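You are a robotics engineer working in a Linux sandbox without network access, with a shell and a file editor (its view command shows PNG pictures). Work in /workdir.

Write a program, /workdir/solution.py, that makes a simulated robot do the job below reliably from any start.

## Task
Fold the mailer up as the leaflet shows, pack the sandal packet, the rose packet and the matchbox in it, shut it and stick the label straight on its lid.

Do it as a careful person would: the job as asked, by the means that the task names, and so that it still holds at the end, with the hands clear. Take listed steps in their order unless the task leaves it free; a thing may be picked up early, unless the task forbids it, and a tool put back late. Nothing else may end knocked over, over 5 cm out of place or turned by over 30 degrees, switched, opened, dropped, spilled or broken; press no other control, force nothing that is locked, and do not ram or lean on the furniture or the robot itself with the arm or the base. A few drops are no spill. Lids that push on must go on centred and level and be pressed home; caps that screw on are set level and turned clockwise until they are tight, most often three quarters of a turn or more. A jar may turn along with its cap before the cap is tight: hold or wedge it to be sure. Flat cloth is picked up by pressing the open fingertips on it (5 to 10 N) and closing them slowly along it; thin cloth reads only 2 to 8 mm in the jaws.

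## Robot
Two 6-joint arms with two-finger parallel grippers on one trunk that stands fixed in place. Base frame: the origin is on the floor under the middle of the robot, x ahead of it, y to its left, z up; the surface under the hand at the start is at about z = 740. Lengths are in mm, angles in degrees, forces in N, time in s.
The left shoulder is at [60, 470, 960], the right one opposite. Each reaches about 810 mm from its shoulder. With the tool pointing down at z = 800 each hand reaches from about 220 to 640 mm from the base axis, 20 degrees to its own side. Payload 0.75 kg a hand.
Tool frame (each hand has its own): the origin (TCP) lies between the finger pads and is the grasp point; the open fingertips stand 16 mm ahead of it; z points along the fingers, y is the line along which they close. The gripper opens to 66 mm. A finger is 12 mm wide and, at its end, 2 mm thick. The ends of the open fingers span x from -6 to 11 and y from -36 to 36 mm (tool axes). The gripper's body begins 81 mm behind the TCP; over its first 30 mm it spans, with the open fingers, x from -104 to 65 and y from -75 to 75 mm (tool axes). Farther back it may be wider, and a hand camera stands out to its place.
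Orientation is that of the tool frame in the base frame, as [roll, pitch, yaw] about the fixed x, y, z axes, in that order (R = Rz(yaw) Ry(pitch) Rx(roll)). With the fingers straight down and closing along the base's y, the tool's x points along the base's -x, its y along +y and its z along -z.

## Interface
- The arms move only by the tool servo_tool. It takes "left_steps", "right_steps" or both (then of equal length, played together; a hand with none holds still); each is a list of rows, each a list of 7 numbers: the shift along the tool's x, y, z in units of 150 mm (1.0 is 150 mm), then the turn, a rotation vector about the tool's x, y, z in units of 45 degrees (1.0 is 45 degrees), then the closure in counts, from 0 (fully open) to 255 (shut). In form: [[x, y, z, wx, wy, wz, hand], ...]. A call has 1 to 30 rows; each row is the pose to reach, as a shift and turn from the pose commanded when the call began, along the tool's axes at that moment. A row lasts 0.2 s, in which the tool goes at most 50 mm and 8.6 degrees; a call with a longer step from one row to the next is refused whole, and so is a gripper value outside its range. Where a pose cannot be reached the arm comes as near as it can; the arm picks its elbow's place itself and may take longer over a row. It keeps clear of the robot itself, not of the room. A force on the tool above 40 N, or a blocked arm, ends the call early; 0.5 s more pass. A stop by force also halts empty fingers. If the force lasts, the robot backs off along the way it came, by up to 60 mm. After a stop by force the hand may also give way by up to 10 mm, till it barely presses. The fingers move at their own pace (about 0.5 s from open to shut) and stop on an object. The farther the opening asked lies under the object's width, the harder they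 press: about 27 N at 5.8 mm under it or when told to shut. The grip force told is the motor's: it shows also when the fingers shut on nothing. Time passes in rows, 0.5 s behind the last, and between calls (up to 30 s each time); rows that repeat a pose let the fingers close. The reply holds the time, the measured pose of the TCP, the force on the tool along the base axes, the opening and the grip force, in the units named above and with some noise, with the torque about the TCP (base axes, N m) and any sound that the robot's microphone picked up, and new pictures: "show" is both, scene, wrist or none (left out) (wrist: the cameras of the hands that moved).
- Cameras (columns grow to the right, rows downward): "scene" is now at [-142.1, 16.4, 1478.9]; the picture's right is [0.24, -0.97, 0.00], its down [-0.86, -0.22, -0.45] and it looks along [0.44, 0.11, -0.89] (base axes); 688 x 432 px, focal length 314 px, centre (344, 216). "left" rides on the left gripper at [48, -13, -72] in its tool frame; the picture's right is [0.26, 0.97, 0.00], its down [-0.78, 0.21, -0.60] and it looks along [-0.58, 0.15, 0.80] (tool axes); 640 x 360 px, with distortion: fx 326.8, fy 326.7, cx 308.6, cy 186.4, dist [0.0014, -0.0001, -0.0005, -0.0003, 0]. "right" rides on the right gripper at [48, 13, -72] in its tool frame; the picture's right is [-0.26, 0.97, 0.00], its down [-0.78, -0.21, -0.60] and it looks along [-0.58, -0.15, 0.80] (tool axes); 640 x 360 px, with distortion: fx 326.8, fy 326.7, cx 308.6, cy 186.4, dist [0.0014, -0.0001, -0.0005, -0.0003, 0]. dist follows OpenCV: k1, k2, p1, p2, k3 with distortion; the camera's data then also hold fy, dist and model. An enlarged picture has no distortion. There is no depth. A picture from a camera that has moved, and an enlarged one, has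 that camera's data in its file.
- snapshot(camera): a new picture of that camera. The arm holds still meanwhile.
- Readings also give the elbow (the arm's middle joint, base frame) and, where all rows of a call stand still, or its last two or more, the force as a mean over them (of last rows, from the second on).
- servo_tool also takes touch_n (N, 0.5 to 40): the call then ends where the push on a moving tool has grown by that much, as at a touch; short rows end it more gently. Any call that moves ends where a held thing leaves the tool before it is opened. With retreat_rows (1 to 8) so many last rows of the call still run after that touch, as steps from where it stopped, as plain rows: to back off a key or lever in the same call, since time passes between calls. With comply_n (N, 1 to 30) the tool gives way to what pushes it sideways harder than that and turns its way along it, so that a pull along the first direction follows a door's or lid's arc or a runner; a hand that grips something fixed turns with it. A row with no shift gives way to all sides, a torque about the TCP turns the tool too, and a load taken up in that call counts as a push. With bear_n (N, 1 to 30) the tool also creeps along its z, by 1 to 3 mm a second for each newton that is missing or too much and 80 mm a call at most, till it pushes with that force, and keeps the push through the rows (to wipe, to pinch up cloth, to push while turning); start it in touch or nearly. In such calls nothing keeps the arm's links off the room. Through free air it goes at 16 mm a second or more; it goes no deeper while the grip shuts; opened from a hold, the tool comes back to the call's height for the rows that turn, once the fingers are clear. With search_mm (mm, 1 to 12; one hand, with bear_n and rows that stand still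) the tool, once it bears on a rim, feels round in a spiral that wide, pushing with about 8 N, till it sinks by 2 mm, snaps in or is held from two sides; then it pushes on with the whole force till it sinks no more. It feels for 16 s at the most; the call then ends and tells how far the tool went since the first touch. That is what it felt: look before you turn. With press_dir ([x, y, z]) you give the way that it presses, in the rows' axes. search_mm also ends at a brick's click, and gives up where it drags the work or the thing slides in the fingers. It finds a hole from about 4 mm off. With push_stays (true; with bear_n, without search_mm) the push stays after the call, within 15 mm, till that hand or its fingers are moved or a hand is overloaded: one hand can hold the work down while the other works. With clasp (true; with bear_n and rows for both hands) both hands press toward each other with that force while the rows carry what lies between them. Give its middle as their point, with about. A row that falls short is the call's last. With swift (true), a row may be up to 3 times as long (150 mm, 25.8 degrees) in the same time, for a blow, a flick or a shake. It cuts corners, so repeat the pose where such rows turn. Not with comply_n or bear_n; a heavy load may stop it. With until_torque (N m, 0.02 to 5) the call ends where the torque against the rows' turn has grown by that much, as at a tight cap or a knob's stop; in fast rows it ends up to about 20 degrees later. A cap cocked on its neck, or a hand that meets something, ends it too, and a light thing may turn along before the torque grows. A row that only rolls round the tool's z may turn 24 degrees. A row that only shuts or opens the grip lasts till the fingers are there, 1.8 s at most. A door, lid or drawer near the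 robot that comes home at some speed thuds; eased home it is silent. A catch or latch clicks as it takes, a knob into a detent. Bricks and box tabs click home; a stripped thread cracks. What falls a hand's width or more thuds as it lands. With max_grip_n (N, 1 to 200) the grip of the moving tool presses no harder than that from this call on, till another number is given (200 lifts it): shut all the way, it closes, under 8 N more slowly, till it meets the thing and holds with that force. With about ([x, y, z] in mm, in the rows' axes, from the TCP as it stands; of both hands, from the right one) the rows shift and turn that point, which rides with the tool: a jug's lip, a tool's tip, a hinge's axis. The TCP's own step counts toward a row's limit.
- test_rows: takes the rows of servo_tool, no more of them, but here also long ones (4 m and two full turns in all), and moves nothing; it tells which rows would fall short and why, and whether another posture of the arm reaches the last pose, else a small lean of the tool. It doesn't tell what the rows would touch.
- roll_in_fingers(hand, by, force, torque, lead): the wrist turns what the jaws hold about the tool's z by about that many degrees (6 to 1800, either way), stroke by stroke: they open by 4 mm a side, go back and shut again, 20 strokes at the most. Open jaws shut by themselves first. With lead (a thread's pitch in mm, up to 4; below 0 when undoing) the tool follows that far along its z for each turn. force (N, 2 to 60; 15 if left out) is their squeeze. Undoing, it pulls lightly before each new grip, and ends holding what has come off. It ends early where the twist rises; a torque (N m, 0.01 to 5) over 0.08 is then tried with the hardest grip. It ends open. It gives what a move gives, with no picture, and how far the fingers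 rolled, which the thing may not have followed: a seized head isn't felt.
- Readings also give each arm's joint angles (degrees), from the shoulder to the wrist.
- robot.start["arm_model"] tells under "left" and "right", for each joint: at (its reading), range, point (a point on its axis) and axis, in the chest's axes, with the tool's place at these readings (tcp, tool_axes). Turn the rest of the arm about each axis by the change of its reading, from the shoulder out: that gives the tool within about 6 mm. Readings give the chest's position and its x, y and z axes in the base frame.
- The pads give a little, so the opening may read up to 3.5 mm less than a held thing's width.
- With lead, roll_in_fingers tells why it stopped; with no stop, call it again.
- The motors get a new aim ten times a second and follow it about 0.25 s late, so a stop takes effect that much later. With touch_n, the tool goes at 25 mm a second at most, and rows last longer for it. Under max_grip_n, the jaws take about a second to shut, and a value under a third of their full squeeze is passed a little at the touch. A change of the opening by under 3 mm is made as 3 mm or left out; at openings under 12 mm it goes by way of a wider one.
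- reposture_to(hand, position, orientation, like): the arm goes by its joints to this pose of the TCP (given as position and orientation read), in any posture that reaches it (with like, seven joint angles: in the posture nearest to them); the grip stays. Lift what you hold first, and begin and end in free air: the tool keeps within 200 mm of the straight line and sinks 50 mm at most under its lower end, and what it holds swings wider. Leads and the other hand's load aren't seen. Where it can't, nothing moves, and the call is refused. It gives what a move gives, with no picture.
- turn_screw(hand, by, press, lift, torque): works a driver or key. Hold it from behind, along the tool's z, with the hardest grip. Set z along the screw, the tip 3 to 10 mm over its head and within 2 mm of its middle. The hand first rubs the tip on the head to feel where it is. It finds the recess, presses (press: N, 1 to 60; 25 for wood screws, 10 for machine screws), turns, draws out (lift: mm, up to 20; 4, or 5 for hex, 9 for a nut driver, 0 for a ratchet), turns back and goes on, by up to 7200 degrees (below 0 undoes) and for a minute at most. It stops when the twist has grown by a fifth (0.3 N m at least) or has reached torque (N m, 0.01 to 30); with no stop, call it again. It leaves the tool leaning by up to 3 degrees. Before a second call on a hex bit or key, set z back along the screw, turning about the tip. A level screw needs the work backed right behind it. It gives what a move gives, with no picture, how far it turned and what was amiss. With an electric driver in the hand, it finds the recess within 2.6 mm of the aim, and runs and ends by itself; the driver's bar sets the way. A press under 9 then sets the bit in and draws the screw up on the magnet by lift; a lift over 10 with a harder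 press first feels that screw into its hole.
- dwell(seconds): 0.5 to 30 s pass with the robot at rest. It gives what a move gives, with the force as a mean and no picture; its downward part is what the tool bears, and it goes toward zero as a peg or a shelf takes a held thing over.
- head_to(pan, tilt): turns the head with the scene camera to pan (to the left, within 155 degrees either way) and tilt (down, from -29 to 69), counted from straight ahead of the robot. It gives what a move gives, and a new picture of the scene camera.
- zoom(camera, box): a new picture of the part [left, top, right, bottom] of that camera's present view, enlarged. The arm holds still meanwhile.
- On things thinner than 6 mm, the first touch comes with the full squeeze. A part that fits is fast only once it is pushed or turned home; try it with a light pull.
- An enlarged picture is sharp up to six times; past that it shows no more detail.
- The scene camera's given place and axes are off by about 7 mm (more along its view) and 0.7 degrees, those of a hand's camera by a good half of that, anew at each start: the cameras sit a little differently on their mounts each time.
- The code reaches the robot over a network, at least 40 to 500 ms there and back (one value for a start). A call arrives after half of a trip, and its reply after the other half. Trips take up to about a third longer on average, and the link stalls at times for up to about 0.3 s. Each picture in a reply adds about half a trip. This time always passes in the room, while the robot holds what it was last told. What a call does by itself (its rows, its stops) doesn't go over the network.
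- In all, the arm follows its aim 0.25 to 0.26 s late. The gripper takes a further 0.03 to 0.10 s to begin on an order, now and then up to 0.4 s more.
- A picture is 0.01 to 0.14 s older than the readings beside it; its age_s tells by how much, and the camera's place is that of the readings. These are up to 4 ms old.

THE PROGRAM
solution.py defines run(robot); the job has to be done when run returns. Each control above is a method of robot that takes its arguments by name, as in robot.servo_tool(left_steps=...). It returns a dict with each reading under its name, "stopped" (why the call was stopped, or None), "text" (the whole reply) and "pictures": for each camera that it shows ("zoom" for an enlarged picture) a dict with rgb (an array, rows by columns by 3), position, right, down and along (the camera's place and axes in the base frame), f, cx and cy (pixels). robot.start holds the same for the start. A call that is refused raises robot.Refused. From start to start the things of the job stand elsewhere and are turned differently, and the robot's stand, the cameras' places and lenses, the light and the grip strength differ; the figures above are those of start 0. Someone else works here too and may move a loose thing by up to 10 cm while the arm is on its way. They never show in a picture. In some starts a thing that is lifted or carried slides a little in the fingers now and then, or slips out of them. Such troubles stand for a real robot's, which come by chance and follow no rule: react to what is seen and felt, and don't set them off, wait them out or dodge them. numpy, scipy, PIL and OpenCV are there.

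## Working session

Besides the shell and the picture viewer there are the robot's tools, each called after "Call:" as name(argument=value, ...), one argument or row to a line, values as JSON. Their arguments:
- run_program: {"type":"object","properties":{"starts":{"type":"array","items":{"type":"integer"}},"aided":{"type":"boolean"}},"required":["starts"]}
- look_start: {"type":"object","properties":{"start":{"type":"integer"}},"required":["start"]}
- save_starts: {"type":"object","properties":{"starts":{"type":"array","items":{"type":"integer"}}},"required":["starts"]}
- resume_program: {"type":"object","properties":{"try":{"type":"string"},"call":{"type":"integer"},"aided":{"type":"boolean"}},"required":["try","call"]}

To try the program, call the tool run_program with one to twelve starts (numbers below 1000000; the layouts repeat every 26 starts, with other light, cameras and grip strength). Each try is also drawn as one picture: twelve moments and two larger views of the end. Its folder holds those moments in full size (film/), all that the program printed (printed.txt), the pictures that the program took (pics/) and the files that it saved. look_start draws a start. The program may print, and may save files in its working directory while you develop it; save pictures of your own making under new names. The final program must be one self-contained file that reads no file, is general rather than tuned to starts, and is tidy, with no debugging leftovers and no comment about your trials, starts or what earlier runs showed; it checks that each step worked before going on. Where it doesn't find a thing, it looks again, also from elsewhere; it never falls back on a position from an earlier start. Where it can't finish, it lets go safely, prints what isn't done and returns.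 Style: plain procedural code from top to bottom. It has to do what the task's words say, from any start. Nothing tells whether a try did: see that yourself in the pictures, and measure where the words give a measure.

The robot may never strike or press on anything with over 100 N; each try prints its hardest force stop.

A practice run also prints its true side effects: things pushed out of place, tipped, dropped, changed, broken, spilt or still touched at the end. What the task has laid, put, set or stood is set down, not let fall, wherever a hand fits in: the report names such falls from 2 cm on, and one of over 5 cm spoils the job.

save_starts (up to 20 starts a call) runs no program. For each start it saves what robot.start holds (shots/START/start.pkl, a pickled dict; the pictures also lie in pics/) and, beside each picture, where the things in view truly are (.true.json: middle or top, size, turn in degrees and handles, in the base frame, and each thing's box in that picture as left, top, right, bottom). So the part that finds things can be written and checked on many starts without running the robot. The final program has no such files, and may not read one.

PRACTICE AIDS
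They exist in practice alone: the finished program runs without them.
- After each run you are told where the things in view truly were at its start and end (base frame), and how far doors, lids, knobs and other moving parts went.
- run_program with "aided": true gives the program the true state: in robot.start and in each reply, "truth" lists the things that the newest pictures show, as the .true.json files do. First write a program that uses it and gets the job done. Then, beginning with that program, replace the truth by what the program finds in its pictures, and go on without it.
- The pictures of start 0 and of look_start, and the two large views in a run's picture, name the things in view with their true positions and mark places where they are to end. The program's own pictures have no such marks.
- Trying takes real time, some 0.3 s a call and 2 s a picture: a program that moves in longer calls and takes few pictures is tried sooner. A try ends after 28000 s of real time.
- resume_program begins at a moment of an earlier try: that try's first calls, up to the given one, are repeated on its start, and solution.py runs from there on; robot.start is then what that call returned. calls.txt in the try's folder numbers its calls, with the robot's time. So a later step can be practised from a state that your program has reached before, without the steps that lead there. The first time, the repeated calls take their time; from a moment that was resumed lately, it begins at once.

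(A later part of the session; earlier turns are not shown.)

View /tmp/p78.png

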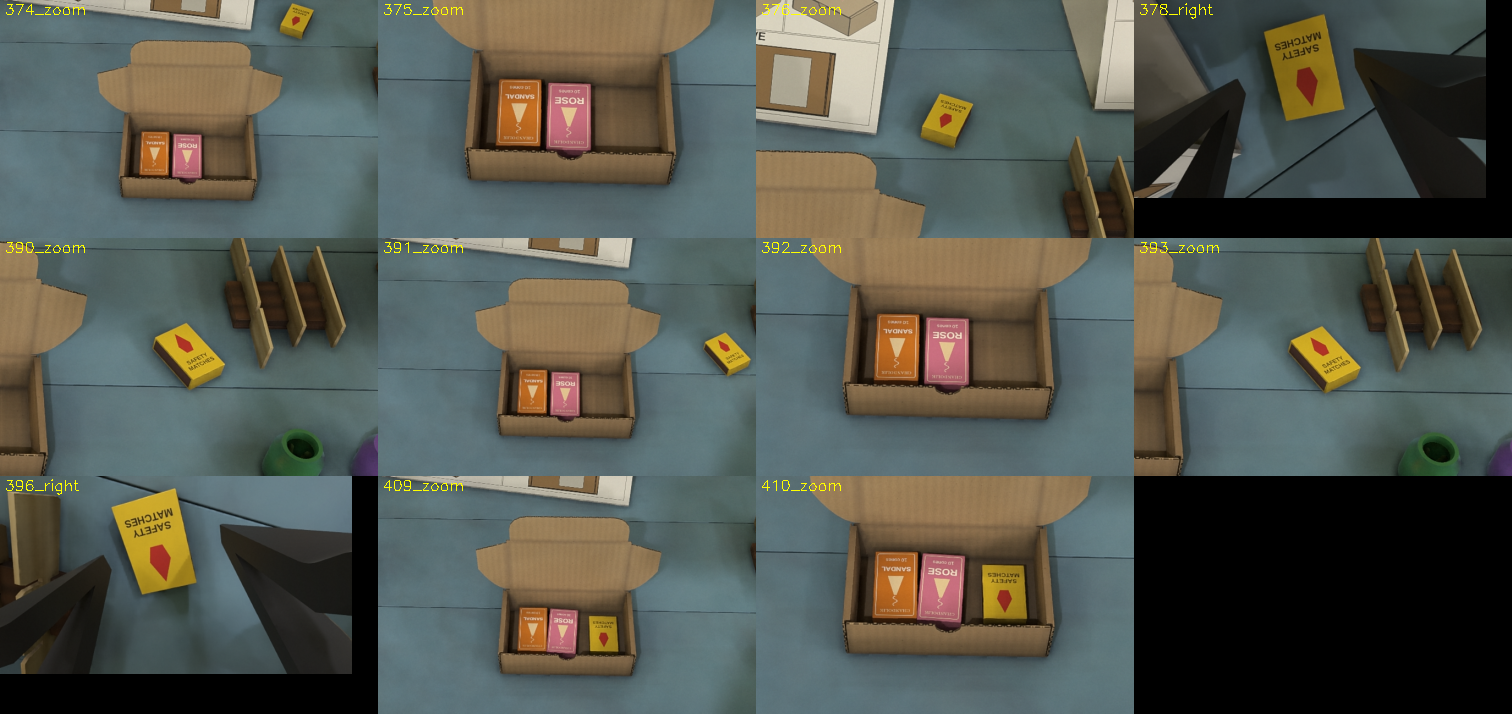

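View /tmp/p82.png

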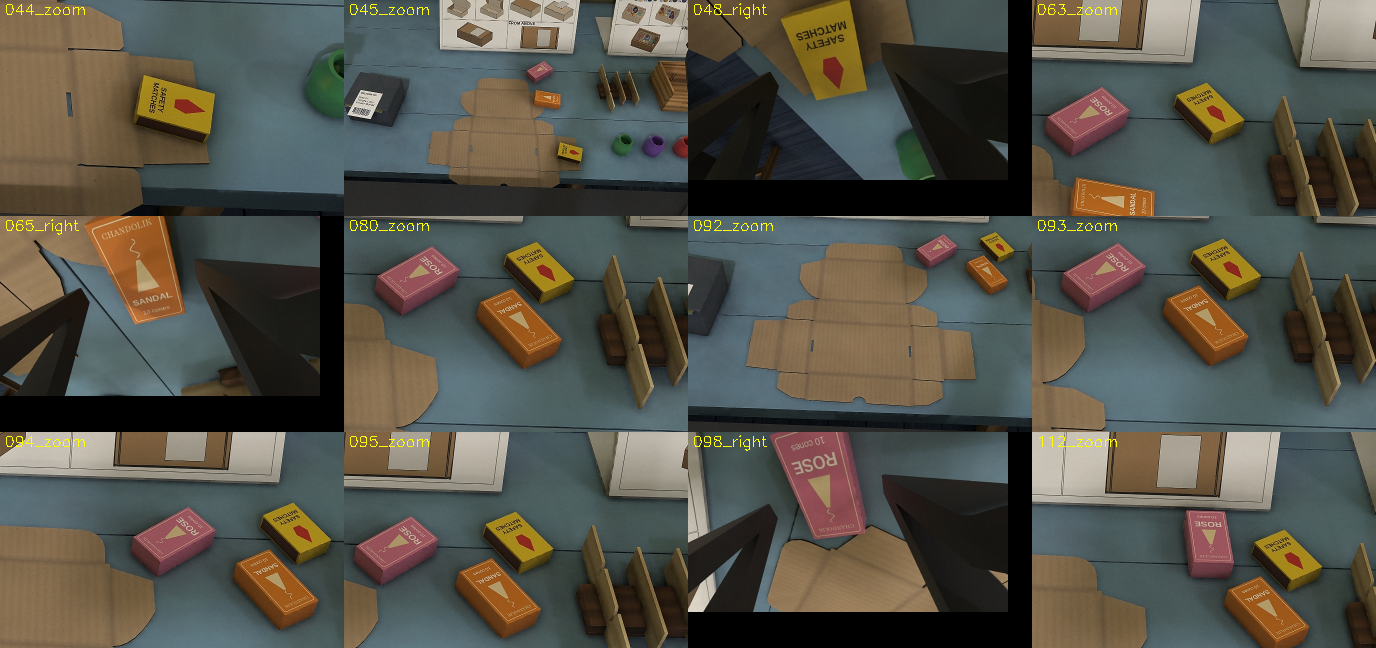

